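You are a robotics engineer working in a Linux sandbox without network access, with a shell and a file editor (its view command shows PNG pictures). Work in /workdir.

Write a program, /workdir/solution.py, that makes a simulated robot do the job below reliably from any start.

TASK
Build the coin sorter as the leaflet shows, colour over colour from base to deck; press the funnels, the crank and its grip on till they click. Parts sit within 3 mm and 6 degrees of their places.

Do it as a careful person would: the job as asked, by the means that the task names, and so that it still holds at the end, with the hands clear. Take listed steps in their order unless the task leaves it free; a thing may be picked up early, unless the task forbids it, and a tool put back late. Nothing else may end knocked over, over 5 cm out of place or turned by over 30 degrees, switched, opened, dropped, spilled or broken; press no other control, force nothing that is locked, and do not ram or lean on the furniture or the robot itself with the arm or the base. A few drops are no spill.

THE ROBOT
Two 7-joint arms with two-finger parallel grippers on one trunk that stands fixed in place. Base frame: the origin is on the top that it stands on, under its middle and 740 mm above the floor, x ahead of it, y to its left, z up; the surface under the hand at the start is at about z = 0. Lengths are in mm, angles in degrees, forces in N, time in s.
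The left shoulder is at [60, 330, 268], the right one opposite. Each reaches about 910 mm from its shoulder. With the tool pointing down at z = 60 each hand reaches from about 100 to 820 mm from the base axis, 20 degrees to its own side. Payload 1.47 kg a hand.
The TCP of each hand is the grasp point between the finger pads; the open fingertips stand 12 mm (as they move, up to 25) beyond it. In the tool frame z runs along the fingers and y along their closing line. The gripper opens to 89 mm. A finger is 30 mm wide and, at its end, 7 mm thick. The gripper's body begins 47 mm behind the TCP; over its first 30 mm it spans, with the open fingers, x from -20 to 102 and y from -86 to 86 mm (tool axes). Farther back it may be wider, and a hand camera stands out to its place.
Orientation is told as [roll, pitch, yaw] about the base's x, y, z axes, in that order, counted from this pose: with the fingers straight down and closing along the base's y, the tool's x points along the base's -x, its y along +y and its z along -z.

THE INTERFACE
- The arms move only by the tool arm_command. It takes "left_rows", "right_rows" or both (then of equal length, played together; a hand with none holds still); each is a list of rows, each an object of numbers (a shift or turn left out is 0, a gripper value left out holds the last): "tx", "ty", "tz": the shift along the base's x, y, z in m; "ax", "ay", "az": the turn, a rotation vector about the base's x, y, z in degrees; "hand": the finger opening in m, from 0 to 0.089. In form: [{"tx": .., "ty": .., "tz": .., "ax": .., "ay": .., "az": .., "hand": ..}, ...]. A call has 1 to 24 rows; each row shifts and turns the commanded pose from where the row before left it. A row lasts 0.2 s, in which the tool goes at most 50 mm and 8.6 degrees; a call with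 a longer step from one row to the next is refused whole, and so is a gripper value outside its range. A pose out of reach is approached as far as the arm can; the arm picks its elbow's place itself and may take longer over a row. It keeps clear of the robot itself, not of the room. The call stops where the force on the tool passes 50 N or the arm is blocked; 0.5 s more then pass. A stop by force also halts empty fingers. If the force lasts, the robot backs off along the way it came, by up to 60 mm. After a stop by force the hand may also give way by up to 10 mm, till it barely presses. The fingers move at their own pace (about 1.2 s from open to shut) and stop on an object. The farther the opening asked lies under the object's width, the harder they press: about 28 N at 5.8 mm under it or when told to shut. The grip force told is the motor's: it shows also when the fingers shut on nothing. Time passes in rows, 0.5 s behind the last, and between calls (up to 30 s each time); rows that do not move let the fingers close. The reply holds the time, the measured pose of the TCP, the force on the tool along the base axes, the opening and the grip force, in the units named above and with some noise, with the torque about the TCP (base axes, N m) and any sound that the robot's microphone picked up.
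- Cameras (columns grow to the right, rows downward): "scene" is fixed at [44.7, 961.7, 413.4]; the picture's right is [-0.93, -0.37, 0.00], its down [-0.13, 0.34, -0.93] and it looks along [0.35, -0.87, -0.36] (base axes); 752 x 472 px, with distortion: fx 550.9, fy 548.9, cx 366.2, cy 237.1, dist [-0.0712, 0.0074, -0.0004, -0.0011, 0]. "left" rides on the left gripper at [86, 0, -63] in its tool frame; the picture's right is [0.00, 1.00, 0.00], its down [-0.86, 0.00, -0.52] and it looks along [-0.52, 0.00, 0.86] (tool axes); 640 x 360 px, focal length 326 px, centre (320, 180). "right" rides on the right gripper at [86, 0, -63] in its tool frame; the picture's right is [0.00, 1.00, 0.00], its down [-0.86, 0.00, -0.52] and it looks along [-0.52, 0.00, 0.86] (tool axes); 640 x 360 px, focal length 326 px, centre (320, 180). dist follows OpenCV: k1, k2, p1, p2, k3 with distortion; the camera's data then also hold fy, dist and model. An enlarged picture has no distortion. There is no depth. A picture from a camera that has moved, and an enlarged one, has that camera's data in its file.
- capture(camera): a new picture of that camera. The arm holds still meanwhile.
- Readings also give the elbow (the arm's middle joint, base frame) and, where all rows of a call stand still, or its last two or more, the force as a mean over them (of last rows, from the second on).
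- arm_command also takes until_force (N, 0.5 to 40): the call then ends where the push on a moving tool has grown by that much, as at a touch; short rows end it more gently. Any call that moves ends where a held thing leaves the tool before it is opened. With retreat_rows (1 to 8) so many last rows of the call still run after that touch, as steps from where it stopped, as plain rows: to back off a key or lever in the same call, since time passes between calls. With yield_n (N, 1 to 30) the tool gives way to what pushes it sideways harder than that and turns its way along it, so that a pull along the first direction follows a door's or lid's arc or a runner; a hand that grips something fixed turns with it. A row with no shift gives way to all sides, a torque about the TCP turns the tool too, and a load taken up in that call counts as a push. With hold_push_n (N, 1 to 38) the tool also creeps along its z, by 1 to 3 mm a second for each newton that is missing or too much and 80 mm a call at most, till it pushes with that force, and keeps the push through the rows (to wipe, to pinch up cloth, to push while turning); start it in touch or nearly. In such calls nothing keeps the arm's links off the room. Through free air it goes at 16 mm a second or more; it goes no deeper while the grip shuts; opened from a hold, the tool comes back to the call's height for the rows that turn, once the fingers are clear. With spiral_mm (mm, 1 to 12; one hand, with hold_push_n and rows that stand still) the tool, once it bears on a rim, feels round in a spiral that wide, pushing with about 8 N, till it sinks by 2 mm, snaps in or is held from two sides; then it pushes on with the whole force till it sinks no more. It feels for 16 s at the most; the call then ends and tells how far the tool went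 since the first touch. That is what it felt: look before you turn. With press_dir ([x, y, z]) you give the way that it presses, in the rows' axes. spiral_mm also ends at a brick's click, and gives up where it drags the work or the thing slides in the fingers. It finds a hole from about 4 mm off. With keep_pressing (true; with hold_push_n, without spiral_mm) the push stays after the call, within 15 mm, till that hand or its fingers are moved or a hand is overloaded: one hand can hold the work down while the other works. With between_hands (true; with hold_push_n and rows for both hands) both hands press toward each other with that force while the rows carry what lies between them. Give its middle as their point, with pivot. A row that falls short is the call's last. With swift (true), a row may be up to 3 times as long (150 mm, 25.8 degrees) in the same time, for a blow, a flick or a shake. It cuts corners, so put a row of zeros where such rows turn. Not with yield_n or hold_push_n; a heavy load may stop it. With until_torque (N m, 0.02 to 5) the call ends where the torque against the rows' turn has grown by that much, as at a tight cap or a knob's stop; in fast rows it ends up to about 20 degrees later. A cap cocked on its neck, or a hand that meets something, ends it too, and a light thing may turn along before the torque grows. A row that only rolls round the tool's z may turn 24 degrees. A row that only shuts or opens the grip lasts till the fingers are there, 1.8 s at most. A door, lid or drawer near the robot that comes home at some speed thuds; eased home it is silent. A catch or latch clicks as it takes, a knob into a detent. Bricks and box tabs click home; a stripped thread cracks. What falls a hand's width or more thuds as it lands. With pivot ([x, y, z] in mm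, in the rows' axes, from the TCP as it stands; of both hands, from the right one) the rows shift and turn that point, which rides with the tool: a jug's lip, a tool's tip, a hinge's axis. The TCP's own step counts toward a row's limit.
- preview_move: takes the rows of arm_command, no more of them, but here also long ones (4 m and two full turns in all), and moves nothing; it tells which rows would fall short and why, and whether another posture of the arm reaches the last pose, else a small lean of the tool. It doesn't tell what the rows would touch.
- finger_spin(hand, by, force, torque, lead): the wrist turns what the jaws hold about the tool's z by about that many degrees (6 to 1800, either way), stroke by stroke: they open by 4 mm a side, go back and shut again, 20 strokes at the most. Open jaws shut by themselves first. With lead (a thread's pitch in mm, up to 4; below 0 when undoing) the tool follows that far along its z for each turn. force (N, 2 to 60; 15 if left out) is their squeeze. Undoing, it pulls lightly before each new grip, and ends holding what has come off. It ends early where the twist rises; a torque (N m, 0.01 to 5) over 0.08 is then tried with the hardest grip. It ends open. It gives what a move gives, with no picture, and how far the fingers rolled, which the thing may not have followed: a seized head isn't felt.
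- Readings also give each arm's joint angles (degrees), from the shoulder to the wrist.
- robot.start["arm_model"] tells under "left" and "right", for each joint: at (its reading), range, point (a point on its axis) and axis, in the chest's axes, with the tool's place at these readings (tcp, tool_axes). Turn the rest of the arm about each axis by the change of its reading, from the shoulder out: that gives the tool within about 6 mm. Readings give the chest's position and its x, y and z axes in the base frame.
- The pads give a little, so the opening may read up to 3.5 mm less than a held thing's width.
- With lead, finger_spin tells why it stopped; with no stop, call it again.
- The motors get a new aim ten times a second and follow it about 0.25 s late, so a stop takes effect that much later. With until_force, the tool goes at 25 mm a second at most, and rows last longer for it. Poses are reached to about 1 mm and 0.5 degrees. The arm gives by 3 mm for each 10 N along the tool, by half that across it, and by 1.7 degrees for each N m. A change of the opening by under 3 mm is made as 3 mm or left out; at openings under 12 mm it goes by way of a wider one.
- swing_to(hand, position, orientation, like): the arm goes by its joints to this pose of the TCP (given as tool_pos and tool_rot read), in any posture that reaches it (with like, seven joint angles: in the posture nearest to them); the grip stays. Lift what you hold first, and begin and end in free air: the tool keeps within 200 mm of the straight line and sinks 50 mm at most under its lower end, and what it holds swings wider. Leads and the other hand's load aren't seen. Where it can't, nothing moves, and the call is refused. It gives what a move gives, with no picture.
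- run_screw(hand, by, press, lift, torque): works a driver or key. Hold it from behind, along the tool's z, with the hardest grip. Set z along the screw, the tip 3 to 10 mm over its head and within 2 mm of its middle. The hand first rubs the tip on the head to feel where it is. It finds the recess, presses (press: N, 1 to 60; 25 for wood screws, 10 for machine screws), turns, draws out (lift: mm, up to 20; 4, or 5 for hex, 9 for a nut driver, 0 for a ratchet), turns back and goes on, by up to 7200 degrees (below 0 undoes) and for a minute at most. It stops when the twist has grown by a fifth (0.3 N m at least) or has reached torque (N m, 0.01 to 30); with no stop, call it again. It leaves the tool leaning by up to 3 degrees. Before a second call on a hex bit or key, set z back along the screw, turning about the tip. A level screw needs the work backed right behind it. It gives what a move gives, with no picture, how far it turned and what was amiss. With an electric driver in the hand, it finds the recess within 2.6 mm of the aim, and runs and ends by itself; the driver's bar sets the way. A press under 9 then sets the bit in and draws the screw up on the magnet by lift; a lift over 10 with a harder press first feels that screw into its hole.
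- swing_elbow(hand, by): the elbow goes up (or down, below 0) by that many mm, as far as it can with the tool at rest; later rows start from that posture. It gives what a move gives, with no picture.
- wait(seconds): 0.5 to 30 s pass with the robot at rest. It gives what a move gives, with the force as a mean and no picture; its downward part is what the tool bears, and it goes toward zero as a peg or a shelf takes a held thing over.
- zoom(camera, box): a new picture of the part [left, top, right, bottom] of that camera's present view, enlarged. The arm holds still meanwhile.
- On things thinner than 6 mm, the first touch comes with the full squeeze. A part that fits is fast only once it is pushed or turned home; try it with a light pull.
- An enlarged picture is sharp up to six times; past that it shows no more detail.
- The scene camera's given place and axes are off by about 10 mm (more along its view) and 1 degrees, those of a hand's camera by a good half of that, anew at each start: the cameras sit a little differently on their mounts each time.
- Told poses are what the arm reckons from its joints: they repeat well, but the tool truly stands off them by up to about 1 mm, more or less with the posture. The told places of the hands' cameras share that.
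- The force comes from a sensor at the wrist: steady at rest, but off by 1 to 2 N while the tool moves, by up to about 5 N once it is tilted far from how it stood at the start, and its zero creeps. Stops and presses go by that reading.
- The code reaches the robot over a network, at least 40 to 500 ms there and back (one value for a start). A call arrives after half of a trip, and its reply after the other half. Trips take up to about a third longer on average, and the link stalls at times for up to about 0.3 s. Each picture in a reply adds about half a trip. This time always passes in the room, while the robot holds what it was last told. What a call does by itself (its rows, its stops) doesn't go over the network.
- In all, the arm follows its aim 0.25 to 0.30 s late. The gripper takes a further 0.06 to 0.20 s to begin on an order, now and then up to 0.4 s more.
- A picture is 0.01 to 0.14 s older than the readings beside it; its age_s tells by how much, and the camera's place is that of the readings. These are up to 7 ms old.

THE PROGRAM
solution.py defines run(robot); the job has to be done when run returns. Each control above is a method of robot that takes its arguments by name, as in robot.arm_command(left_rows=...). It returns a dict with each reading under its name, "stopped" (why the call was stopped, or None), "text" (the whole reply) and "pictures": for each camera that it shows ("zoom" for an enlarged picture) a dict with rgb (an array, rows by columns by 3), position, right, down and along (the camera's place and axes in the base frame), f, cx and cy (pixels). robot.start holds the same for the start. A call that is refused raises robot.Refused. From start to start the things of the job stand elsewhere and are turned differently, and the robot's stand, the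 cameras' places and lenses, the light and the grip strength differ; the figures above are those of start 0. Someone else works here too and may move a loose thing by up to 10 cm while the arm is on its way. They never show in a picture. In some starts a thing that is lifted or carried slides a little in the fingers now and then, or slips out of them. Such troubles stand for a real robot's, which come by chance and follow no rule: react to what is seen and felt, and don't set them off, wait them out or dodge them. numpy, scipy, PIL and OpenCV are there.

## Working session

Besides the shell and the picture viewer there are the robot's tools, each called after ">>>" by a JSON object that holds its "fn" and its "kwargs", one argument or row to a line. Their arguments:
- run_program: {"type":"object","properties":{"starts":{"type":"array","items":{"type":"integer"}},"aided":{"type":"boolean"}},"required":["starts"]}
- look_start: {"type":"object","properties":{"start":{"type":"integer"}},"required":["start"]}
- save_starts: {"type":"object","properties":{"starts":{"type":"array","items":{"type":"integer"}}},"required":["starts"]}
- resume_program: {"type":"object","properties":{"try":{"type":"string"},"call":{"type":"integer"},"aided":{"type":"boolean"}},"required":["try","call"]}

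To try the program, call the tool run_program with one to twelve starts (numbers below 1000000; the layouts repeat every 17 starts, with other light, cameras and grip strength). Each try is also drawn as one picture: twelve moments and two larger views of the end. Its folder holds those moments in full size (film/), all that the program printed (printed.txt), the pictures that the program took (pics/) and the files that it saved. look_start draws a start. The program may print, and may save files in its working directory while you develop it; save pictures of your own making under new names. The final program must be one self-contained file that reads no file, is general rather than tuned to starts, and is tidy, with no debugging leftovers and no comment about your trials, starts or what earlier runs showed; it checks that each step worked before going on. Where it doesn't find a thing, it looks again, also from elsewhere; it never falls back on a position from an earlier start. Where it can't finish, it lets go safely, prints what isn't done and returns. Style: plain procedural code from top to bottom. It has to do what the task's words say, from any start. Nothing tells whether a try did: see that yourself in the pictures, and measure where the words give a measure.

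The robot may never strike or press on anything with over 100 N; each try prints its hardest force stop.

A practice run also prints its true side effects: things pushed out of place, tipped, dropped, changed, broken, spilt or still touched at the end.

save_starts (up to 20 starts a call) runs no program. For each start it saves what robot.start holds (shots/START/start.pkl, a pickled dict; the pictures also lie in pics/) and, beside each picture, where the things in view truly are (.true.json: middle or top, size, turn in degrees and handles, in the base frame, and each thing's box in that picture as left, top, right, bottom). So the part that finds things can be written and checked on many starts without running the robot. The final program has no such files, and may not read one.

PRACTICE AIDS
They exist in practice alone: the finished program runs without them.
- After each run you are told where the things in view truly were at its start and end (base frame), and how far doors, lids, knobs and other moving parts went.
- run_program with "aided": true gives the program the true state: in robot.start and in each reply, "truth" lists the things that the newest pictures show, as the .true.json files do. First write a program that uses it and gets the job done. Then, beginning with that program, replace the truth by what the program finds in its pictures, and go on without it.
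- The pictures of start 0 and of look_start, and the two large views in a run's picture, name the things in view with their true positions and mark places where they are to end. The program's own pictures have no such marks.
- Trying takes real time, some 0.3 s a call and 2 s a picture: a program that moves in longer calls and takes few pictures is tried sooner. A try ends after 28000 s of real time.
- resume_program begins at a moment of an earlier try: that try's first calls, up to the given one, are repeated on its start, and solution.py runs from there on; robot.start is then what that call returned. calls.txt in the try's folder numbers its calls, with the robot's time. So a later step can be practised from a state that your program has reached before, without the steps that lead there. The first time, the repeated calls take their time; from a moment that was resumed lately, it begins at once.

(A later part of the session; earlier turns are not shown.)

```bash
cd /workdir/dev; cat src/g_plan.py src/f_survey.py
```

```text
# ---------------------------------------------------------------- planning a transfer

CRUISING_HEIGHT = 135.0
# By how much the fingers stand wider than a part, to take it and to let it go.
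PICK_PLAY, TIGHT_PLAY, RELEASE_PLAY = 14.0, 6.0, 10.0
# Grasps that cost this much serve only to set a part aside or to turn it over.
MAKESHIFT = 150


def grasp_of(width, low, tilt=0, frame=LEVEL, across=None, cost=0):
    """A way to hold a part: the tool's pose in the part's frame, leaning by tilt from the z axis of a frame on it.

    The fingers reach down to the height low in that frame, and by across past its axis. A lean that brings the
    camera low costs more, since the camera then judges distances poorly.
    """
    cos, sin = around(1, abs(tilt))
    across = 15 * cos + 10 * sin if across is None else across
    tip = shift(np.sign(tilt) * (15 * cos - across), 0, low + 15 * sin)
    pose = frame @ tip @ turn(1, tilt) @ FINGERS_DOWN @ shift(z=-fingertip(width))
    return Record(pose=pose, width=width, cost=cost + max(0.8 * tilt, -1.3 * tilt))


def grasps_of(item):
    """The ways to hold a part, the best first."""
    slight, aslant, width = (0, 20, -20), (45, -45, 60, -60, 75, -75, 90, -90), 2 * item.high[1]
    if item.kind == 'deck':
        grasps = [grasp_of(12, 9, tilt, frame) for tilt in slight for frame in turn(2, range(0, 360, 30))]
    elif item.kind == 'hopper ring':
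        grasps = [grasp_of(5, 14, tilt, frame) for tilt in slight for frame in shift(60.6) @ turn(2, (90, 270))]
    elif item.kind == 'star wheel':
        grasps = [grasp_of(26, 22, tilt, frame) for tilt in slight for frame in turn(2, (0, 30, 60))]
    elif item.kind == 'crank':
        grasps = [grasp_of(22, 2.5, tilt, frame) for tilt in slight for frame in shift(3) @ turn(2, (0, 180))]
        grasps += [grasp_of(66, low, tilt, frame, 9, MAKESHIFT) for low, roll in ((-4, 0), (0, 180))
                   for tilt in aslant[:4] for frame in shift(22, 0, 6) @ turn(0, roll) @ turn(2, (90, 270))]
    else:
        low, low_aslant, low_inverted = {'tube': (38, 28, 22), 'funnel': (13, 7, 2.5), 'pillar': (74, 62, 40),
                                         'grip': (8, 2.5, 0)}[item.kind]
        across = min(width / 2 - 2.5, 12)
        grasps = [grasp_of(width, low - abs(tilt) / 6, tilt) for tilt in (0, 15, -15, 30, -30)]
        grasps += [grasp_of(width, low_aslant, tilt, across=across) for tilt in aslant]
        grasps += [grasp_of(width, low_inverted, tilt, end_over_end(item), across, MAKESHIFT) for tilt in aslant]
    if item.kind in ('tube', 'grip'):
        endways = shift(*item.middle) @ turn(2, 90) @ turn(0, 90)
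        grasps += [grasp_of(item.high[2], low, tilt, endways, 7, MAKESHIFT + 3 * (low + 7))
                   for low in (-7, -1) for tilt in (5, -5, 30, -30)]
    return sorted(grasps, key=cost_of)


def stations(item, pose, grasp, depth=12):
    """Poses of the tool about a grasp: drawn far back, just clear of the part, at it, and lifted with it."""
    tool = pose @ grasp
    clear = fingertip(0) - place(inverse(grasp), item.skin)[:, 2].min() + 8
    far = np.clip((CRUISING_HEIGHT + 25 - tool[2, 3]) / max(-tool[2, 2], 0.1), clear + 40, max(150, clear + 40))
    rise = max(CRUISING_HEIGHT - underside(item, pose), depth + 25)
    return tool @ shift(z=-far), tool @ shift(z=-clear), tool, shift(z=rise) @ tool


def crowding(job, item, pose, grasp, opening, depth=12):
    """How tight it is for the gripper on its way to and from a grasp; infinite where it would touch something."""
    far, near, tool, lifted = stations(item, pose, grasp, depth)
    balls = gripper_balls(opening)
    centres = place(np.array([far, near, (near + tool) / 2, tool, (tool + lifted) / 2, lifted]), balls[:, :3])
    radii = balls[:, 3] + 4 * (balls[:, 3] > 0)
    floor = np.where(radii > 0, TRAY_TOP, np.clip(underside(item, pose), 0, TRAY_TOP))
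    if (centres[..., 2] - radii - floor).min() < 1:
        return np.inf
    gaps = (distance(obstacles(job, [item]), centres, radii + 20) - radii).min(0)
    return np.inf if gaps.min() < 1.2 else (np.exp(-gaps / 5) * (1 + radii / 2)).sum()


def hidden_part(job, item, pose, tool):
    """How much of a part other things hide from the camera of a tool, from 0 to 1."""
    points = place(pose, item.skin[::len(item.skin) // 12 + 1])
    return 1 - in_plain_sight(place(tool, CAMERA[:3, 3]), points, seen_things(job, item)).mean()


def best_way(job, arm, item, poses, grasp, openings, depth=None):
    """The best of the poses of a part to take it in, or with a depth to put it in; None if there is none.

    The fingers get the first of the openings for which there is room. A way costs more where the camera
    will not see the part, and where the tool stood when something went wrong.
    """
    ways = []
    for pose in (pose for pose in poses if (pose @ grasp)[2, 2] < 0.1):
        for rank, opening in enumerate(openings):
            cost = 25 * rank + crowding(job, item, pose, grasp, opening, depth or 12)
            if np.isfinite(cost):
                break
        else:
            continue
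        far, near, tool, lifted = stations(item, pose, grasp, depth or 12)
        found = best_posture(job, arm, [far, tool, lifted] if depth is None else [lifted, tool, far])
        if found is None:
            continue
        if depth is None:
            cost += 50 * (hidden_part(job, item, pose, far) + hidden_part(job, item, pose, near))
        else:
            cost += 150 * hidden_part(job, item, shift(z=depth + 22) @ pose, shift(z=depth + 22) @ tool)
        cost += 60 * sum(norm((tool - other)[:3, 3]) < 12 and np.abs(tool - other)[:3, :3].max() < 0.2
                         for other in job.shunned)
        ways.append(Record(cost=cost + found[0], arm=arm, grasp=grasp, pose=pose, joints=found[1], opening=opening))
    return min(ways, key=cost_of, default=None)


def plan_transfer(job, item, goals, depth):
    """The best arm and grasp to take a part to one of the goals, which lie that deep in other parts; or None."""
    best, poses = None, same_poses(item, item.pose)
    if item.two_ended:
        poses = np.concatenate([poses, poses @ end_over_end(item)])
    for grasp in grasps_of(item):
        if (best and best.cost < grasp.cost + 45) or (depth and grasp.cost >= MAKESHIFT):
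            break
        for arm in job.arms.values():
            way = best_way(job, arm, item, poses, grasp.pose, (grasp.width + PICK_PLAY, grasp.width + TIGHT_PLAY))
            onward = way and best_way(job, arm, item, goals, grasp.pose, [grasp.width + RELEASE_PLAY], depth)
            if onward:
                way.cost, way.width = way.cost + onward.cost + grasp.cost + 10 * arm.resting, grasp.width
                best = min(best or way, way, key=cost_of)
    return best


def plan_step(job, step):
    return plan_transfer(job, step.item, same_poses(step.item, goal_of(step)), step.depth)


def plan_ahead(job, step, pose):
    """The plan for a step as it would be with its part in this pose, once the steps before it are done."""
    present = [item.pose for item in job.kit]
    for earlier in job.steps[:job.steps.index(step)]:
        earlier.item.pose = goal_of(earlier)
    step.item.pose = pose
    plan = plan_step(job, step)
    for item, kept in zip(job.kit, present):
        item.pose = kept
    return plan


def spare_places(job, item):
    """For each arm, up to three spots of bare bench that have much room about them."""
    spots = np.mgrid[140:520:20, -380:600:20, 0:1].reshape(3, -1).T.astype(float)
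    radius = norm(item.high - item.low) / 2 + 12
    patch = np.vstack([around(radius * share, range(0, 360, 30)) for share in (0.4, 1)])
    patches = spots[:, None] + np.c_[patch, np.zeros(len(patch))]
    bare = np.max([(sample(colour_layer(shot, 'wood'), project(shot, patches))
                    * in_picture(project(shot, patches))).mean(1) for shot in job.overview], 0)
    room = distance(obstacles(job), spots + 15 * UP, 120.0)
    room = np.minimum(room, distance(job.kit[:1], spots, 200.0) - 50)
    chosen = []
    for arm in job.arms.values():
        stretch = norm(spots[:, :2] - arm.shoulder[:2])
        merit = np.where((bare > 0.85) & (room > radius) & (stretch < 560), room - np.abs(stretch - 380) / 6, -np.inf)
        for _ in range(3):
            if np.isfinite(merit.max()):
                chosen.append(spots[merit.argmax()])
                merit[norm(spots - chosen[-1]) < 70] = -np.inf
    return chosen


def places_aside(job, item):
    """Places to put a part down in, upright ones and lying ones; each is a stack of poses that are as good."""
    upright = [turn(2, range(0, 360, 30)) @ grounded(item, LEVEL)] * (item.kind != 'pillar')
    lying = [turn(2, yaw) @ grounded(item, rest) @ turn(2, [0] if item.period else [90, 270])
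             for rest in item.rests if abs(rest[2, 2]) < 0.5 for yaw in range(0, 360, 45)]
    spots = spare_places(job, item)
    return [[shift(*spot) @ poses for spot in spots for poses in kind] for kind in (upright, lying) if kind and spots]


def plan_aside(job, step):
    """A plan and the goals to move a part to a spare place, best to one from which it can go straight in; or None."""
    item, kinds = step.item, places_aside(job, step.item)
    plans = [plan_transfer(job, item, np.concatenate(places), 0) for places in kinds]
    for places in (places for places, plan in zip(kinds, plans) if plan):
        onward = [plan_ahead(job, step, poses[0]) for poses in places]
        costs = np.array([plan.cost if plan else np.inf for plan in onward])
        for limit in (costs.min() + 30, 1000) if np.isfinite(costs.min()) else ():
            goals = np.concatenate([poses for poses, cost in zip(places, costs) if cost < limit])
            plan = plan_transfer(job, item, goals, 0)
            if plan:
                return plan, goals
    return next(((plan, np.concatenate(places)) for places, plan in zip(kinds, plans) if plan), None)
# ---------------------------------------------------------------- learning where everything is

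FOUND = 0.42
SURVEY = {'right': [(430, -260), (430, 0), (160, -220), (160, 20)],
          'left': [(430, 240), (430, 480), (200, 480), (190, 240)]}
SEARCH_ORDER = ['base', 'deck', 'hopper ring', 'star wheel', 'funnel', 'tube', 'pillar', 'crank', 'grip']


def area_around(point, reach):
    return np.array([point[:2] - reach, point[:2] + reach])


def loose_parts(job):
    return [item for item in job.kit if item not in job.built and not item.missing]


def look_over_bench(job, lean):
    """Pictures of the whole bench, from the hands that are free."""
    shots = []
    for name, targets in SURVEY.items():
        for target in targets:
            for arm in sorted(free_arms(job), key=lambda arm: arm.name != name):
                try:
                    go_and_face(job, [arm], np.array([*target, 0.0]), 430, lean)
                except Setback:
                    continue
                if opening_of(job, arm) < OPEN - 5:
                    set_fingers(job, arm, OPEN)
                shots.append(photograph(job, arm))
                break
    if not shots:
        raise Setback('the bench cannot be looked over')
    return shots


def calibrate(job, arm, base):
    """Learn how the camera truly sits on this hand, from pictures of the base."""
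    for _ in range(3):
        views = [(330, 15), (290, 30), (290, 30), (340, 45), (330, 30)]
        shots = look_around(job, [arm], middle_of(base), views, base, margin=0)
        sightings = [(shot, *find(base, [shot], [], area_around(middle_of(base), 95), heights=(0,))) for shot in shots]
        sightings = [(shot, pose) for shot, quality, pose in sightings if quality > 0.3]
        if len(sightings) < 3:
            continue
        corners = np.c_[CORNERS, np.full(4, base.high[2])]
        pixels = [project(shot, place(pose, corners)) for shot, pose in sightings]
        last = sightings[-1][1]
        rough = shift(*last[:2, 3]) @ turn(2, yaw_of(last))

        def misses(change):
            arm.mount = varied(np.eye(4), change[:6])
            base.pose = rough @ shift(*change[6:8]) @ turn(2, change[8])
            return np.concatenate([(project(shot, place(base.pose, corners)) - seen).ravel()
                                   for (shot, _), seen in zip(sightings, pixels)] + [change[:3] / 6, change[3:6]])

        misses(least_squares(misses, np.zeros(9), loss='soft_l1').x)
        base.pose, share = fit(base, base.pose, shots, [3, 3, 0.01, 0.01, 0.01, 2], widths=(8, 5, 3, 2, 1.5),
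                               mount_slack=[4, 4, 6, 1, 1, 1])
        if share > 0.55:
            return
    raise Setback(f'the {arm.name} camera cannot be calibrated on the base')


def heights_for(item):
    """What a part may lie on: the bench, a tray, the deck's strips or what it was last seen on."""
    heights = [0, TRAY_TOP] + [20] * (item.kind == 'deck')
    last = 0 if item.missing else underside(item, item.pose)
    return heights + [last] * bool(last > max(heights) + 4)


def note_pose(item, quality, pose):
    """Take a pose that was found for a part, if it is good enough; a round part gets its x axis upmost."""
    item.missing = quality < FOUND
    if not item.missing:
        pose = shift(z=max(0, -underside(item, pose))) @ pose
        upright = item.period or abs(pose[2, 2]) > 0.999
        item.pose = pose if upright else pose @ turn(2, np.degrees(np.arctan2(pose[2, 1], pose[2, 0])))
    return not item.missing


def inspect(job, item):
    """Look closely from two sides at where a part seems to be, and tell whether it is there."""
    middle, reach = middle_of(item), 190 + norm(item.high - item.low) / 2
    shots = look_around(job, free_arms(job), middle, [(reach, 35)] * 2, item)
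    return note_pose(item, *find(item, shots, seen_things(job, item), area_around(middle, 15),
                                 heights=heights_for(item)))


def check_loose_parts(job, shots):
    """Mark as missing the loose parts that the pictures should show and do not."""
    for item in loose_parts(job):
        things = seen_things(job, item)
        showing = [shot for shot in shots if shown_part(item, item.pose, [shot], things) > 0.9]
        if showing and settle(item, item.pose, showing, things, 3)[0] < 0.25:
            item.missing = True


def search_levels(job, item, shots, area):
    """The quality and the pose of a part's best fit on the bench, on the base or on the deck."""
    levels = [(area, (0, TRAY_TOP))]
    for floor in (other for other in seen_things(job, item) if other.name in ('base', 'deck')):
        tops = (21,) if floor.kind == 'base' else (6, 10.5)
        levels.append((area_around(floor.pose[:3, 3], 110), floor.pose[2, 3] + np.array(tops)))
    return max((find(item, shots, seen_things(job, item), area, heights=heights) for area, heights in levels),
               key=first)


def locate(job, item):
    """Search for a missing part: round the place where it was last, then over the whole bench from new angles."""
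    item.ruled_out = []
    for lean in ([None] if item.pose is not None else []) + [15, 30]:
        if lean is None:
            target = middle_of(item) * (1, 1, 0)
            shots, area = look_around(job, free_arms(job), target, [(420, 15)] * 2), area_around(target, 180)
        else:
            shots, area = look_over_bench(job, lean), BENCH
        check_loose_parts(job, shots)
        for _ in range(3):
            quality, pose = search_levels(job, item, shots, area)
            if not note_pose(item, 1.25 * quality, pose):
                break
            if inspect(job, item):
                item.ruled_out = []
                return True
            item.ruled_out.append(middle_of(item))
    return False


def survey(job):
    """Find the base, calibrate both cameras on it, and find the leaflet and the parts."""
    base, leaflet = job.kit[0], make_leaflet()
    unknown = thing('unknown', [block(90, 900, -900, 900, 0, 130), block(490, 900, -900, 900, 0, 280)], np.eye(4))
    job.room.append(unknown)
    for arm in job.arms.values():
        choose_rest(job, arm)
    shots = job.overview
    for lean in (0, 15, 30):
        shots += look_over_bench(job, lean)
        for arm in {shot.arm for shot in shots}:
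            balance_white(arm, [shot for shot in shots if shot.arm is arm])
        if note_pose(base, *max((find(base, [shot], [], heights=(0,)) for shot in shots), key=first)):
            break
    else:
        raise Setback('the base is not to be found')
    for arm in reversed(job.arms.values()):
        calibrate(job, arm, base)
    quality, pose = find(leaflet, shots, [], heights=(0,))
    job.room.append(thing('leaflet', leaflet.solids, pose) if quality > 0.15 else
                    thing('leaflet', [block(510, 900, -900, 900, 0, 280)], np.eye(4)))
    doubtful = []
    for item in sorted(job.kit[1:], key=lambda item: SEARCH_ORDER.index(item.kind)):
        rests = item.rests[:1] if item.kind in ('pillar', 'crank') else item.rests
        quality, pose = find(item, shots, seen_things(job), rests=rests, heights=heights_for(item))
        if note_pose(item, quality, pose) and (quality < 0.52 or pose[2, 2] < 0.9 or item.kind in ('pillar', 'grip')):
            doubtful.append(item)
    if not any(item.missing for item in job.kit):
        job.room.remove(unknown)
    for item in doubtful:
        inspect(job, item)
    for item in job.kit:
        if item.missing:
            locate(job, item)
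    job.room = [item for item in job.room if item is not unknown]
    job.room += [thing('holder', [lathe([(10, 0), (17, 0), (17, 21), (10, 21)])], shift(*item.pose[:2, 3]))
                 for item in loose_parts(job) if item.kind == 'pillar']
```

```bash
cd /workdir/dev; cat src/h_handle.py
```

```text
# ---------------------------------------------------------------- taking a part and putting it down

def follow(job, item, shot):
    """Correct a part's pose by a picture in which it should be about where it was, and tell whether it is."""
    things, last = seen_things(job, item), item.pose
    quality, pose = settle(item, last, [shot], things, 2, trust=0.8)
    if quality < 0.65:
        near_by = find(item, [shot], things, area_around(middle_of(item), 15), heights=heights_for(item), in_view=0.3)
        quality, pose = max((quality + 0.05, pose), near_by, key=first)
    if note_pose(item, quality, pose) and max(pose_error(item, item.pose, last)) < 8:
        item.pose = aligned(item, item.pose, last)
        return True
    return False


def holds_load(job, arm):
    return max(arm.width - 4.5, 1.5) < opening_of(job, arm) < arm.width + 3


def close_on(job, item, plan):
    """Go to a part, correct the grasp by two pictures on the way down, and close the fingers on it."""
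    arm, item.pose, plan.arm.width = plan.arm, plan.pose, plan.width
    travel(job, arm, plan.joints)
    set_fingers(job, arm, plan.opening)
    for _ in range(2):
        if not follow(job, item, photograph(job, arm, item)):
            if item.missing:
                job.shunned.append(plan.pose @ plan.grasp)
            raise Setback(f'the {item.name} does not lie as it did')
        _, near, tool, _ = stations(item, item.pose, plan.grasp)
        must_move(job, arm, near, until_force=8)
    item.missing = True
    job.shunned.append(tool)
    if not move(job, arm, tool, stride=5, until_force=5):
        if norm((tool_of(job, arm) - tool)[:3, 3]) > 6:
            raise Setback(f'the fingers met something on their way to the {item.name}')
        move(job, arm, shift(z=1.5) @ arm.aim)
    set_fingers(job, arm, 0)
    pause(job)
    if not holds_load(job, arm):
        raise Setback(f'the fingers did not close on the {item.name}')
    job.shunned.pop()
    item.missing, item.origin = False, item.pose
    arm.load, arm.grasp = item, inverse(tool_of(job, arm)) @ item.pose
    arm.grasp[1, 3] += place(inverse(plan.grasp), item.middle)[1] - place(arm.grasp, item.middle)[1]


def take(job, item, plan):
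    close_on(job, item, plan)
    arm, lifted = plan.arm, stations(item, item.pose, plan.grasp)[3]
    must_move(job, arm, shift(z=20) @ arm.aim, stride=5)
    must_move(job, arm, shift(z=lifted[2, 3] - arm.aim[2, 3]) @ arm.aim)


def carry(job, arm, goals, depth):
    """Bring the load high over the handiest of the goals, and tell which that is; None if none can be reached."""
    for _ in range(4):
        way = best_way(job, arm, arm.load, goals, inverse(arm.grasp), [arm.width + RELEASE_PLAY], depth)
        if way is None:
            return None
        try:
            travel(job, arm, way.joints)
            return way.pose
        except Setback:
            pause(job)
            if not holds_load(job, arm):
                raise
    return None


def measure_load(job, arm, shot):
    """Correct by a picture how the part sits in the fingers; it may have slid or swung."""
    item, closing = arm.load, shot.tool[:3, 1]
    if not holds_load(job, arm):
        raise Setback(f'the {item.name} has slipped out')
    aside = unit(np.cross(closing, UP))
    axes, pivot = np.c_[aside, closing, np.cross(aside, closing)], place(inverse(item.pose) @ shot.tool, 12 * UP)
    # Slide, swing, slack, and by how much better the fit must be than that of the part at rest in the fingers.
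    cases = [(0, 0, [0.3, 0.4, 0.3, 0.5, 0.5, 1.5], 0)]
    cases += [(slide, 0, [0.4, 0.4, 2, 0.5, 0.5, 1.5], 0.05) for slide in (*range(2, 21, 3), -3, -6, -9)]
    cases += [(slide, swing, [2, 0.4, 2, 0.7, 3, 1.5], 0.15) for slide in (0, 6) for swing in (0, 8, -8, 18, -18)]
    best = 0.22, None
    for slide, swing, slack, handicap in cases:
        if best[0] + handicap < 0.85:
            guess = varied(item.pose, np.r_[-slide * UP, swing * closing], pivot)
            pose, share = fit(item, guess, [shot], slack, axes=axes, widths=(10, 7, 5, 3, 2, 1.5))
            best = max(best, (share - handicap, pose), key=first)
    if best[1] is None:
        raise Setback(f'the {item.name} cannot be made out in the fingers')
    item.pose = best[1]
    arm.grasp = inverse(shot.tool) @ item.pose


def tool_for(arm, goal):
    """The pose of the tool that has its load at the goal, with the least turn from where it is."""
    return aligned(arm.load, goal, arm.load.pose) @ inverse(arm.grasp)


def let_go(job, arm):
    """Open the fingers and draw the hand back."""
    item, arm.load = arm.load, None
    set_fingers(job, arm, arm.width + RELEASE_PLAY)
    far, near, _, _ = stations(item, item.pose, inverse(arm.grasp))
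    must_move(job, arm, near, stride=8)
    must_move(job, arm, far)


def lay_down(job, arm, goals):
    """Put the load down at one of the goals and let go; tell whether that could be done."""
    item = arm.load
    for _ in range(3):
        goal = carry(job, arm, goals, 0)
        if goal is None:
            break
        try:
            measure_load(job, arm, photograph(job, arm))
        except Setback:
            if not holds_load(job, arm):
                raise
        above, target = arm.aim, tool_for(arm, goal)
        if move(job, arm, shift(z=25) @ target, until_force=6):
            move(job, arm, shift(z=-3) @ target, stride=2, until_force=3)
        if tool_of(job, arm)[2, 3] < target[2, 3] + 9 or not holds_load(job, arm):
            let_go(job, arm)
            item.missing = not follow(job, item, photograph(job, arm, item))
            return True
        job.shunned.append(target)
        must_move(job, arm, above, stride=10)
    return False


def set_aside(job, step):
    """Move a part to where it can be taken in another way; tell whether a way was found."""
    plan, goals = plan_aside(job, step) or (None, None)
    if plan is not None:
        take(job, step.item, plan)
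        if not lay_down(job, plan.arm, goals):
            raise Setback(f'the {step.item.name} cannot be set aside')
    return plan is not None


# ---------------------------------------------------------------- putting a part in

def shift_built(job, anchor, pose):
    """Take a new pose for a part of the sorter; what is built on it goes along, and if it went far, all does."""
    change = pose @ inverse(anchor.pose)
    far = norm((pose - anchor.pose)[:3, 3]) > 8
    for item in job.built[0 if far else job.built.index(anchor):]:
        item.pose = change @ item.pose


def measure_anchor(job, anchor, shots, guess=None):
    """Correct by pictures where a part of the sorter is, and tell whether it is about where it was, or at the guess."""
    things = seen_things(job, anchor) + [arm.load for arm in job.arms.values() if arm.load is not None]
    pose, share = fit(anchor, anchor.pose if guess is None else guess, shots, [3, 3, 0.4, 0.03, 0.03, 3], things,
                      widths=(8, 5, 3, 2, 1.5))
    if share > 0.45:
        shift_built(job, anchor, pose)
    return share > 0.45


def locate_anchor(job, arms, anchor):
    """Search for a part of the sorter round the place where it was; those on the deck's post can only have turned."""
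    on_post, origin = anchor.kind in ('star wheel', 'crank'), anchor.pose[:3, 3]
    reach = 40 if on_post else 140
    for lean in (15, 30):
        shots = look_around(job, arms, origin, [(260 + reach, lean)] * 2, anchor, reach)
        if measure_anchor(job, anchor, shots):
            return
        quality, pose = find(anchor, shots, [], area_around(origin, reach), [LEVEL], origin[2:], in_view=0.4)
        if quality > 0.25 and not (on_post and norm(pose[:3, 3] - origin) > 8):
            guess = shift(*pose[:2, 3], origin[2]) @ turn(2, yaw_of(aligned(anchor, pose, anchor.pose)))
            if measure_anchor(job, anchor, shots, guess):
                return
    raise Setback(f'the {anchor.name} is not to be found')


def bear(job, arm, zero, push):
    """Move the aim so that the tool bears down with this force and gives way to the side."""
    felt = force_of(job, arm) - zero - push * UP
    along = arm.aim[:3, 2]
    step = 0.17 * (felt + along * (along @ felt))
    move(job, arm, shift(*(step * min(1, 3 / max(norm(step), 1e-6)))) @ arm.aim)
    pause(job)


def push_home(job, arm, target, clicks, most):
    """Go down to the tool's pose at which the part is home, giving way to the side; tell by how much it stays above.

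    While the tool does not sink, the push grows up to the force most.
    """
    pause(job)
    zero, job.sounds = force_of(job, arm), ''
    move(job, arm, shift(z=-1) @ target, stride=3, until_force=4)
    pause(job)
    push, stalled, before = 6, 0, np.inf
    for _ in range(40):
        felt, gap = (force_of(job, arm) - zero)[2], tool_of(job, arm)[2, 3] - target[2, 3]
        if 'snap' in job.sounds or (not clicks and gap < 1.5 and felt > 3) or stalled > 2 or gap < -4:
            break
        if before - gap < 0.6:
            stalled += push == most
            push = min(push + 6, most)
        before = gap
        bear(job, arm, zero, push)
    if norm(force_of(job, arm) - zero) > 4:
        move(job, arm, shift(*(tool_of(job, arm) - arm.aim)[:3, 3]) @ arm.aim)
    return gap


def put_in(job, arm, step):
    """Line the load up over its place by a picture, put it in and let go.

    If it does not go in, it is tried again a little off, first along the camera's line of sight.
    """
    item, anchor, lined_up = step.item, step.anchor, False
    for along, across in [(0, 0), (0, 0), (1.4, 0), (-1.4, 0), (0, 1.4), (0, -1.4), (2.8, 0), (-2.8, 0)]:
        if not lined_up and carry(job, arm, same_poses(item, goal_of(step)), step.depth) is None:
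            break
        must_move(job, arm, shift(z=step.depth + 22) @ tool_for(arm, goal_of(step)), until_force=8)
        job.shunned.append(tool_for(arm, goal_of(step)))
        shot = photograph(job, arm)
        measure_load(job, arm, shot)
        if other_way_round(item, item.pose, [shot]):
            arm.grasp, item.origin = arm.grasp @ end_over_end(item), item.origin @ end_over_end(item)
            raise Setback(f'the {item.name} is held upside down')
        lined_up = item.kind == 'deck' or measure_anchor(job, anchor, [shot])
        if not lined_up:
            must_move(job, arm, stations(item, item.pose, inverse(arm.grasp))[3])
            locate_anchor(job, [arm], anchor)
            continue
        job.shunned.pop()
        sideways = unit(arm.aim[:3, 1] * (1, 1, 0))
        target = shift(*(along * np.cross(sideways, UP) + across * sideways)) @ tool_for(arm, goal_of(step))
        must_move(job, arm, shift(z=step.depth + 14) @ target)
        gap = push_home(job, arm, target, step.clicks, 27 if step.clicks else 14)
        step.clicked |= step.clicks and 'snap' in job.sounds
        if step.clicks and not step.clicked and gap < 4.5:
            measure_load(job, arm, photograph(job, arm))
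            gap = (item.pose - goal_of(step))[2, 3]
        if step.clicked or -4 < gap < min(0.45 * step.depth, 4.5):
            return let_go(job, arm)
    raise Setback(f'the {item.name} does not go in')


def press(job, step):
    """Press a part that stands at its place down with the fingertips, till it clicks."""
    item, goals = step.item, same_poses(step.item, goal_of(step))
    opening, top = {'funnel': (34, 26), 'crank': (11, 12), 'grip': (0, 29.2)}[item.kind]
    ways = [best_way(job, arm, item, goals, grasp_of(opening, top, 0, frame).pose, [opening])
            for frame in turn(2, (0, 180)[:1 + bool(item.period)]) for arm in free_arms(job)]
    way = min(filter(None, ways), key=lambda way: way.cost + 30 * way.arm.resting, default=None)
    if way is None:
        raise Setback(f'the {item.name} cannot be reached to press it')
    arm = way.arm
    travel(job, arm, way.joints)
    set_fingers(job, arm, opening)
    if not follow(job, item, photograph(job, arm, item)):
        raise Setback(f'the {item.name} does not stand as it did')
    far, near, tool, _ = stations(item, shift(*(item.pose - way.pose)[:2, 3]) @ way.pose, way.grasp)
    must_move(job, arm, shift(z=5) @ near, until_force=8)
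    push_home(job, arm, tool, True, 38)
    step.clicked |= 'snap' in job.sounds
    must_move(job, arm, far)
    return arm


def sits_right(job, step, shots):
    """Whether the pictures show the part at its place; its pose is set to what they show there."""
    item, goal, things = step.item, goal_of(step), seen_things(job, step.item)
    quality, pose = settle(item, goal, shots, things, 3)
    for rise in (step.depth / 2, step.depth) if quality < 0.65 else ():
        raised_quality, raised = settle(item, shift(z=rise) @ goal, shots, things, 3)
        if raised_quality > quality + 0.08:
            quality, pose = raised_quality, raised
    off, turned = pose_error(item, pose, goal)
    item.missing, item.pose = quality < FOUND, aligned(item, pose, goal)
    return not item.missing and off < 2.6 and turned < 4


def confirm(job, step, shots=()):
    """Whether the part sits at its place, by the pictures or else by a closer look from two sides."""
    item = step.item
    if not (shots and measure_anchor(job, step.anchor, shots) and sits_right(job, step, shots)):
        item.missing, item.pose = False, goal_of(step)
        shots = look_around(job, free_arms(job), middle_of(item), [(240, 30)] * 2, item, margin=50)
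        measure_anchor(job, step.anchor, shots)
        if not sits_right(job, step, shots):
            return False
    item.pose = goal_of(step)
    return True
```

```bash
cd /workdir/dev; cat src/i_main.py; cat drops.py; cat rs.py | head -120
```

```text
# ---------------------------------------------------------------- the job

TRIES = 8


def withdraw(job, arm):
    """Rise clear of the parts; fingers that hold nothing for certain open first."""
    pause(job)
    arm.aim = tool_of(job, arm)
    if arm.load is not None and not holds_load(job, arm):
        arm.load.missing, arm.load = True, None
    balls = hand_balls(job, arm)
    centres = place(arm.aim, balls[:, :3])
    if centres[:, 2].min() > CRUISING_HEIGHT - 5 and room_for(obstacles(job), centres, balls[:, 3]) > 25:
        return
    if arm.load is None:
        if opening_of(job, arm) < arm.width + 5:
            set_fingers(job, arm, arm.width + PICK_PLAY)
        move(job, arm, arm.aim @ shift(z=-40))
    lowest = place(arm.aim, hand_balls(job, arm)[:, :3])[:, 2].min()
    move(job, arm, shift(z=max(CRUISING_HEIGHT - lowest, 30)) @ arm.aim)


def put_back(job, arm):
    """Get rid of the load safely: where it came from, on a spare place, or on what is under the hand."""
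    item = arm.load
    for goals in [same_poses(item, item.origin), *map(np.concatenate, places_aside(job, item))]:
        if lay_down(job, arm, goals):
            return
    move(job, arm, shift(z=-underside(item, item.pose)) @ arm.aim, until_force=3)
    let_go(job, arm)
    item.missing = True


def free_hand(job, arm):
    """Get a hand clear of the parts and empty."""
    for _ in range(3):
        try:
            withdraw(job, arm)
            if arm.load is not None:
                put_back(job, arm)
            return
        except Setback as setback:
            print(f'Setback: {setback}.')


def fell_into_place(job, step):
    """Whether a part that went missing over its place stands in or on it."""
    item, last = step.item, step.item.pose
    if step.anchor in job.built and norm((last - goal_of(step))[:2, 3]) < 40:
        confirm(job, step)
        if item.missing:
            item.pose = last
    return not item.missing


def recover(job, setback):
    """After a setback, get the hands free and search for the parts that have gone missing."""
    print(f'Setback: {setback}.')
    for arm in job.arms.values():
        if not arm.resting:
            free_hand(job, arm)
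    try:
        for step in job.steps * 2:
            item = step.item
            if item.missing and item.pose is not None and not (fell_into_place(job, step) or locate(job, item)):
                item.pose = None
    except Setback as setback:
        print(f'Setback: {setback}.')


def look_over_base(job, kinds):
    """Measure the base anew; the parts of these kinds that do not sit right on it count as not built."""
    base = job.kit[0]
    shots = look_around(job, free_arms(job), middle_of(base), [(320, 25)] * 2, base, margin=15)
    if not measure_anchor(job, base, shots):
        locate_anchor(job, free_arms(job), base)
    for step in job.steps:
        if step.item.kind in kinds and not confirm(job, step, shots):
            job.built.remove(step.item)
            raise Setback(f'the {step.item.name} does not sit right')


def bring(job, step):
    """Take a part to its place, by way of a spare place if it cannot go there as it lies. Tells the arm."""
    item = step.item
    for _ in range(3):
        if item.missing and not locate(job, item):
            raise Setback(f'the {item.name} is not to be found')
        plan = plan_step(job, step)
        if plan is not None:
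            take(job, item, plan)
            put_in(job, plan.arm, step)
            return plan.arm
        if step.tries == 1 or not set_aside(job, step):
            break
    raise Setback(f'the {item.name} cannot be reached')


def stands_at_place(step):
    if step.item.missing:
        return False
    off, turned = pose_error(step.item, step.item.pose, goal_of(step))
    return off < 7 and turned < 12


def do_step(job, step):
    """Put a part in and make sure that it has clicked if it is to, or else that it sits right."""
    if step.item.kind == 'deck':
        look_over_base(job, ('funnel', 'pillar') if step.tries < 4 else ())
    seated = stands_at_place(step) and confirm(job, step)
    if not (seated or (step.clicks and stands_at_place(step))):
        arm = bring(job, step)
        seated = step.clicked or confirm(job, step, [photograph(job, arm)])
    if step.clicks and not (seated and step.clicked) and stands_at_place(step):
        arm = press(job, step)
        seated = step.clicked or (step.tries > 2 and confirm(job, step, [photograph(job, arm)]))
    if not seated:
        raise Setback(f'the {step.item.name} does not sit right')


def make_room_ahead(job):
    """Set aside the parts near the base that the growing sorter would make hard to reach."""
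    for step in (step for step in job.steps if step.anchor is not job.kit[0]):
        item = step.item
        for _ in range(3):
            try:
                if not item.missing and distance(job.kit[:1], middle_of(item), 150.0) < 150:
                    plan = plan_ahead(job, step, item.pose)
                    if plan is None or plan.cost > 170:
                        set_aside(job, step)
                break
            except Setback as setback:
                recover(job, setback)


def count_as_built(job, step):
    step.item.missing, step.item.pose = False, goal_of(step)
    job.built.append(step.item)
    job.refused, job.shunned = [], []


def build(job):
    """Go through the leaflet's steps, stage by stage.

    Within a stage, a part that has fallen on the base comes first, and one that gives other trouble waits its turn.
    """
    def turn_of(step):
        fallen = not step.item.missing and distance(job.kit[:1], middle_of(step.item) * (1, 1, 0), 20.0) < 5
        return step.stage, step.tries - 2 * fallen

    while True:
        waiting = [step for step in job.steps if step.item not in job.built]
        if not waiting:
            return
        step = min(waiting, key=turn_of)
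        if step.tries == TRIES:
            raise Setback(f'the {step.item.name} could not be put in')
        step.tries += 1
        try:
            do_step(job, step)
            count_as_built(job, step)
        except Setback as setback:
            if step.clicked:
                count_as_built(job, step)
            recover(job, setback)


def turn_crank(job, angle):
    """Take the crank by its grip and turn it about the deck's post."""
    deck, _, star, _, grip = job.kit[-5:]
    changes = deck.pose @ turn(2, np.linspace(0, angle, int(abs(angle) / 8) + 2)[1:]) @ inverse(deck.pose)
    plan = plan_transfer(job, grip, changes[-1] @ same_poses(grip, grip.pose), 0)
    if plan is None:
        raise Setback('the grip cannot be reached')
    arm = plan.arm
    close_on(job, grip, plan)
    start, last = arm.aim, grip.pose
    for change in changes:
        move(job, arm, change @ start, stride=2, until_force=8)
    let_go(job, arm)
    grip.pose = last
    shift_built(job, star, changes[-1] @ star.pose)


def set_crank(job):
    """See that the star wheel and the crank point as the leaflet shows, turn them if not, and tell whether they do."""
    deck, _, star, crank, grip = job.kit[-5:]
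    for _ in range(TRIES):
        try:
            shots = look_around(job, free_arms(job), middle_of(star), [(290, 20)] * 2, deck, margin=15)
            for anchor in (deck, star, crank):
                if not measure_anchor(job, anchor, shots):
                    locate_anchor(job, free_arms(job), anchor)
            grip.missing, grip.pose = False, goal_of(job.steps[-1])
            astray = [yaw_of(inverse(deck.pose) @ item.pose) for item in (star, crank)]
            astray[0] -= 90 * round((astray[0] - astray[1]) / 90)
            if abs(np.mean(astray)) < 2.5:
                return np.abs(astray).max() < 6
            turn_crank(job, -np.mean(astray))
        except Setback as setback:
            print(f'Setback: {setback}.')
            for arm in job.arms.values():
                arm.load = None
                if not arm.resting:
                    free_hand(job, arm)
    return False


def run(robot):
    kit = make_kit()
    job = Record(robot=robot, readings=dict(robot.start), sounds='', room=make_room(), kit=kit, built=kit[:1],
                 steps=make_steps(kit), arms={name: make_arm(robot.start, name) for name in HANDS}, overview=[],
                 refused=[], shunned=[], dice=np.random.default_rng(0))
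    for arm in job.arms.values():
        arm.aim = tool_of(job, arm)
    not_done = []
    try:
        survey(job)
        make_room_ahead(job)
        build(job)
        if not set_crank(job):
            not_done.append('the crank does not point as the leaflet shows')
    except Setback as setback:
        print(f'Stopped: {setback}.')
    for arm in job.arms.values():
        try:
            park(job, arm)
        except Setback:
            free_hand(job, arm)
    for step in job.steps:
        if step.item not in job.built:
            not_done.append(f'the {step.item.name} is not in place')
        elif step.clicks and not step.clicked:
            not_done.append(f'the {step.item.name} has not clicked')
    print('Not done: ' + '; '.join(not_done) + '.' if not_done else 'The coin sorter is built.')
# ---- dev only: let parts fall on purpose, to exercise the recoveries
import os
SEED = int(''.join(c for c in os.getcwd().split('start')[-1] if c.isdigit()) or 0) if 'start' in os.getcwd() else int(time.time() * 1000) % 100000
RNG = np.random.default_rng(SEED)
DROP = Record(done=set(), swing=False)
KINDS = [('tube', 'funnel'), ('funnel', 'pillar'), ('pillar', 'deck', 'hopper ring', 'star wheel', 'crank', 'grip')][SEED % 3]
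log('drops', SEED, KINDS)
def fall(job, arm, goal, stride):
    rows = [dict(r) for r in rows_between(arm.aim, goal, stride)]
    rows[max(0, len(rows) - 3)]['hand'] = min(88, arm.width + 16) / 1000
    order(job, 'arm_command', **{arm.name + '_rows': rows + [{}] * 3}); arm.aim = goal
    log('INJECTED DROP', arm.load.name, brief(arm.load.pose)); set_fingers(job, arm, 0)
    raise Setback(f'(test drop of the {arm.load.name})')
_take = take
def take(job, item, plan):
    k = job.kit.index(item); DROP.swing = False
    if item.kind in KINDS and k not in DROP.done and RNG.random() < 0.45:
        DROP.done.add(k)
        if RNG.random() < 0.4:
            close_on(job, item, plan); arm = plan.arm
            must_move(job, arm, shift(z=20) @ arm.aim, stride=5)
            fall(job, arm, shift(z=RNG.uniform(70, 115)) @ arm.aim, 20)
        DROP.swing = True
    _take(job, item, plan)
_travel = travel
def travel(job, arm, goal):
    if arm.load is None or not DROP.swing: return _travel(job, arm, goal)
    DROP.swing = False; park(job, other_arm(job, arm)); swings = plan_swings(job, arm, goal)
    if not swings: return _travel(job, arm, goal)
    a, b = joints_of(job, arm), swings[0]; f = RNG.uniform(0.03, 0.7); q = a + f * (b - a)
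    g = min(1, f + 20 / np.abs(b - a).max())
    _travel(job, arm, q); end = link_poses(arm, a + g * (b - a))[6]
    fall(job, arm, end, max(norm((end - arm.aim)[:3, 3]) / 3.2, 5).clip(0, 45) if norm((end - arm.aim)[:3, 3]) > 16 else 5)
from dv import *
import glob as _g
def rundir(n,s=None):
    g=_g.glob(f'/workdir/runs/{int(n):03d}_start{"*" if s is None else s}'); return g[0]
def getshot(d,n):
    D=pickle.load(open(f'{d}/shot{n}.pkl','rb'))
    arm=Record(name=D['arm'],mount=D['mount'],gains=D['gains'],load=None)
    kit=make_kit()
    for p,q in zip(kit,D['poses']): p.pose=q; p.missing=q is None
    room=make_room()
    for name,pose in D['room']:
        if name=='leaflet': L=make_leaflet(); L.pose=pose; L.missing=False; room.append(L)
    s=Record(arm=arm,rgb=cv2.imdecode(D['png'],1),tool=D['tool'],focal=D['focal'],centre=D['centre'],fingers=thing('fingers',finger_solids(D['opening']),D['tool']),layers={},kit=kit,room=room,n=n,D=D)
    return s
def named(s,name): return next(p for p in s.kit if p.name==name)
def others(s,item): return [p for p in s.kit+s.room if p.pose is not None and p is not item and p.name!='bounds']
def offjob(run,st,n,built=1):
    d=rundir(run,st); last=getshot(d,n); S=[getshot(d,k) for k in range(1,9)]
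    cal={}
    for k in range(19,max(n,45)+1)[::-1]:
        s=getshot(d,k); cal.setdefault(s.arm.name,s.arm)
    for k in range(46,100):
        if len(cal)==2 or not __import__('os').path.exists(f'{d}/shot{k}.pkl'): break
        s=getshot(d,k); cal.setdefault(s.arm.name,s.arm)
    for s in S: s.arm=cal[s.arm.name]
    start=pickle.load(open('/workdir/shots/0/start.pkl','rb'))
    room=[thing('leaflet',t.solids,t.pose) if t.name=='leaflet' else t for t in last.room]
    room+=[thing('holder', [lathe([(10, 0), (17, 0), (17, 21), (10, 21)])], p) for nm,p in last.D['room'] if nm=='holder']
    job=Record(readings=dict(start),room=room,kit=last.kit,built=last.kit[:built],steps=make_steps(last.kit),arms={n:make_arm(start,n) for n in HANDS},overview=S,refused=[],shunned=[],dice=np.random.default_rng(0))
    for arm in job.arms.values():
        spot = shift(330, 1.25 * arm.shoulder[1] + 90 * (arm.shoulder[1] < 0), 350)
        arm.rest=min(filter(None,[best_posture(job, arm, [spot @ turn(2, yaw) @ FINGERS_DOWN]) for yaw in range(0, 360, 30)]), key=first)[1]
    return job
if __name__=='__main__':
    a=sys.argv[1:]; raw='-r' in a; a=[x for x in a if x!='-r']; d=rundir(*a[0].split(':')); ims=[]
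    for n in a[1:]:
        s=getshot(d,int(n)); K=[p for p in s.kit if p.pose is not None]
        im=s.rgb.copy() if raw else cv2.resize(draw(s,K,things=K),None,fx=.5,fy=.5,interpolation=cv2.INTER_AREA)
        cv2.putText(im,n,(4,16),0,.5,(255,255,0),1); ims.append(im)
    mont(ims,'/tmp/v.png',2)
```

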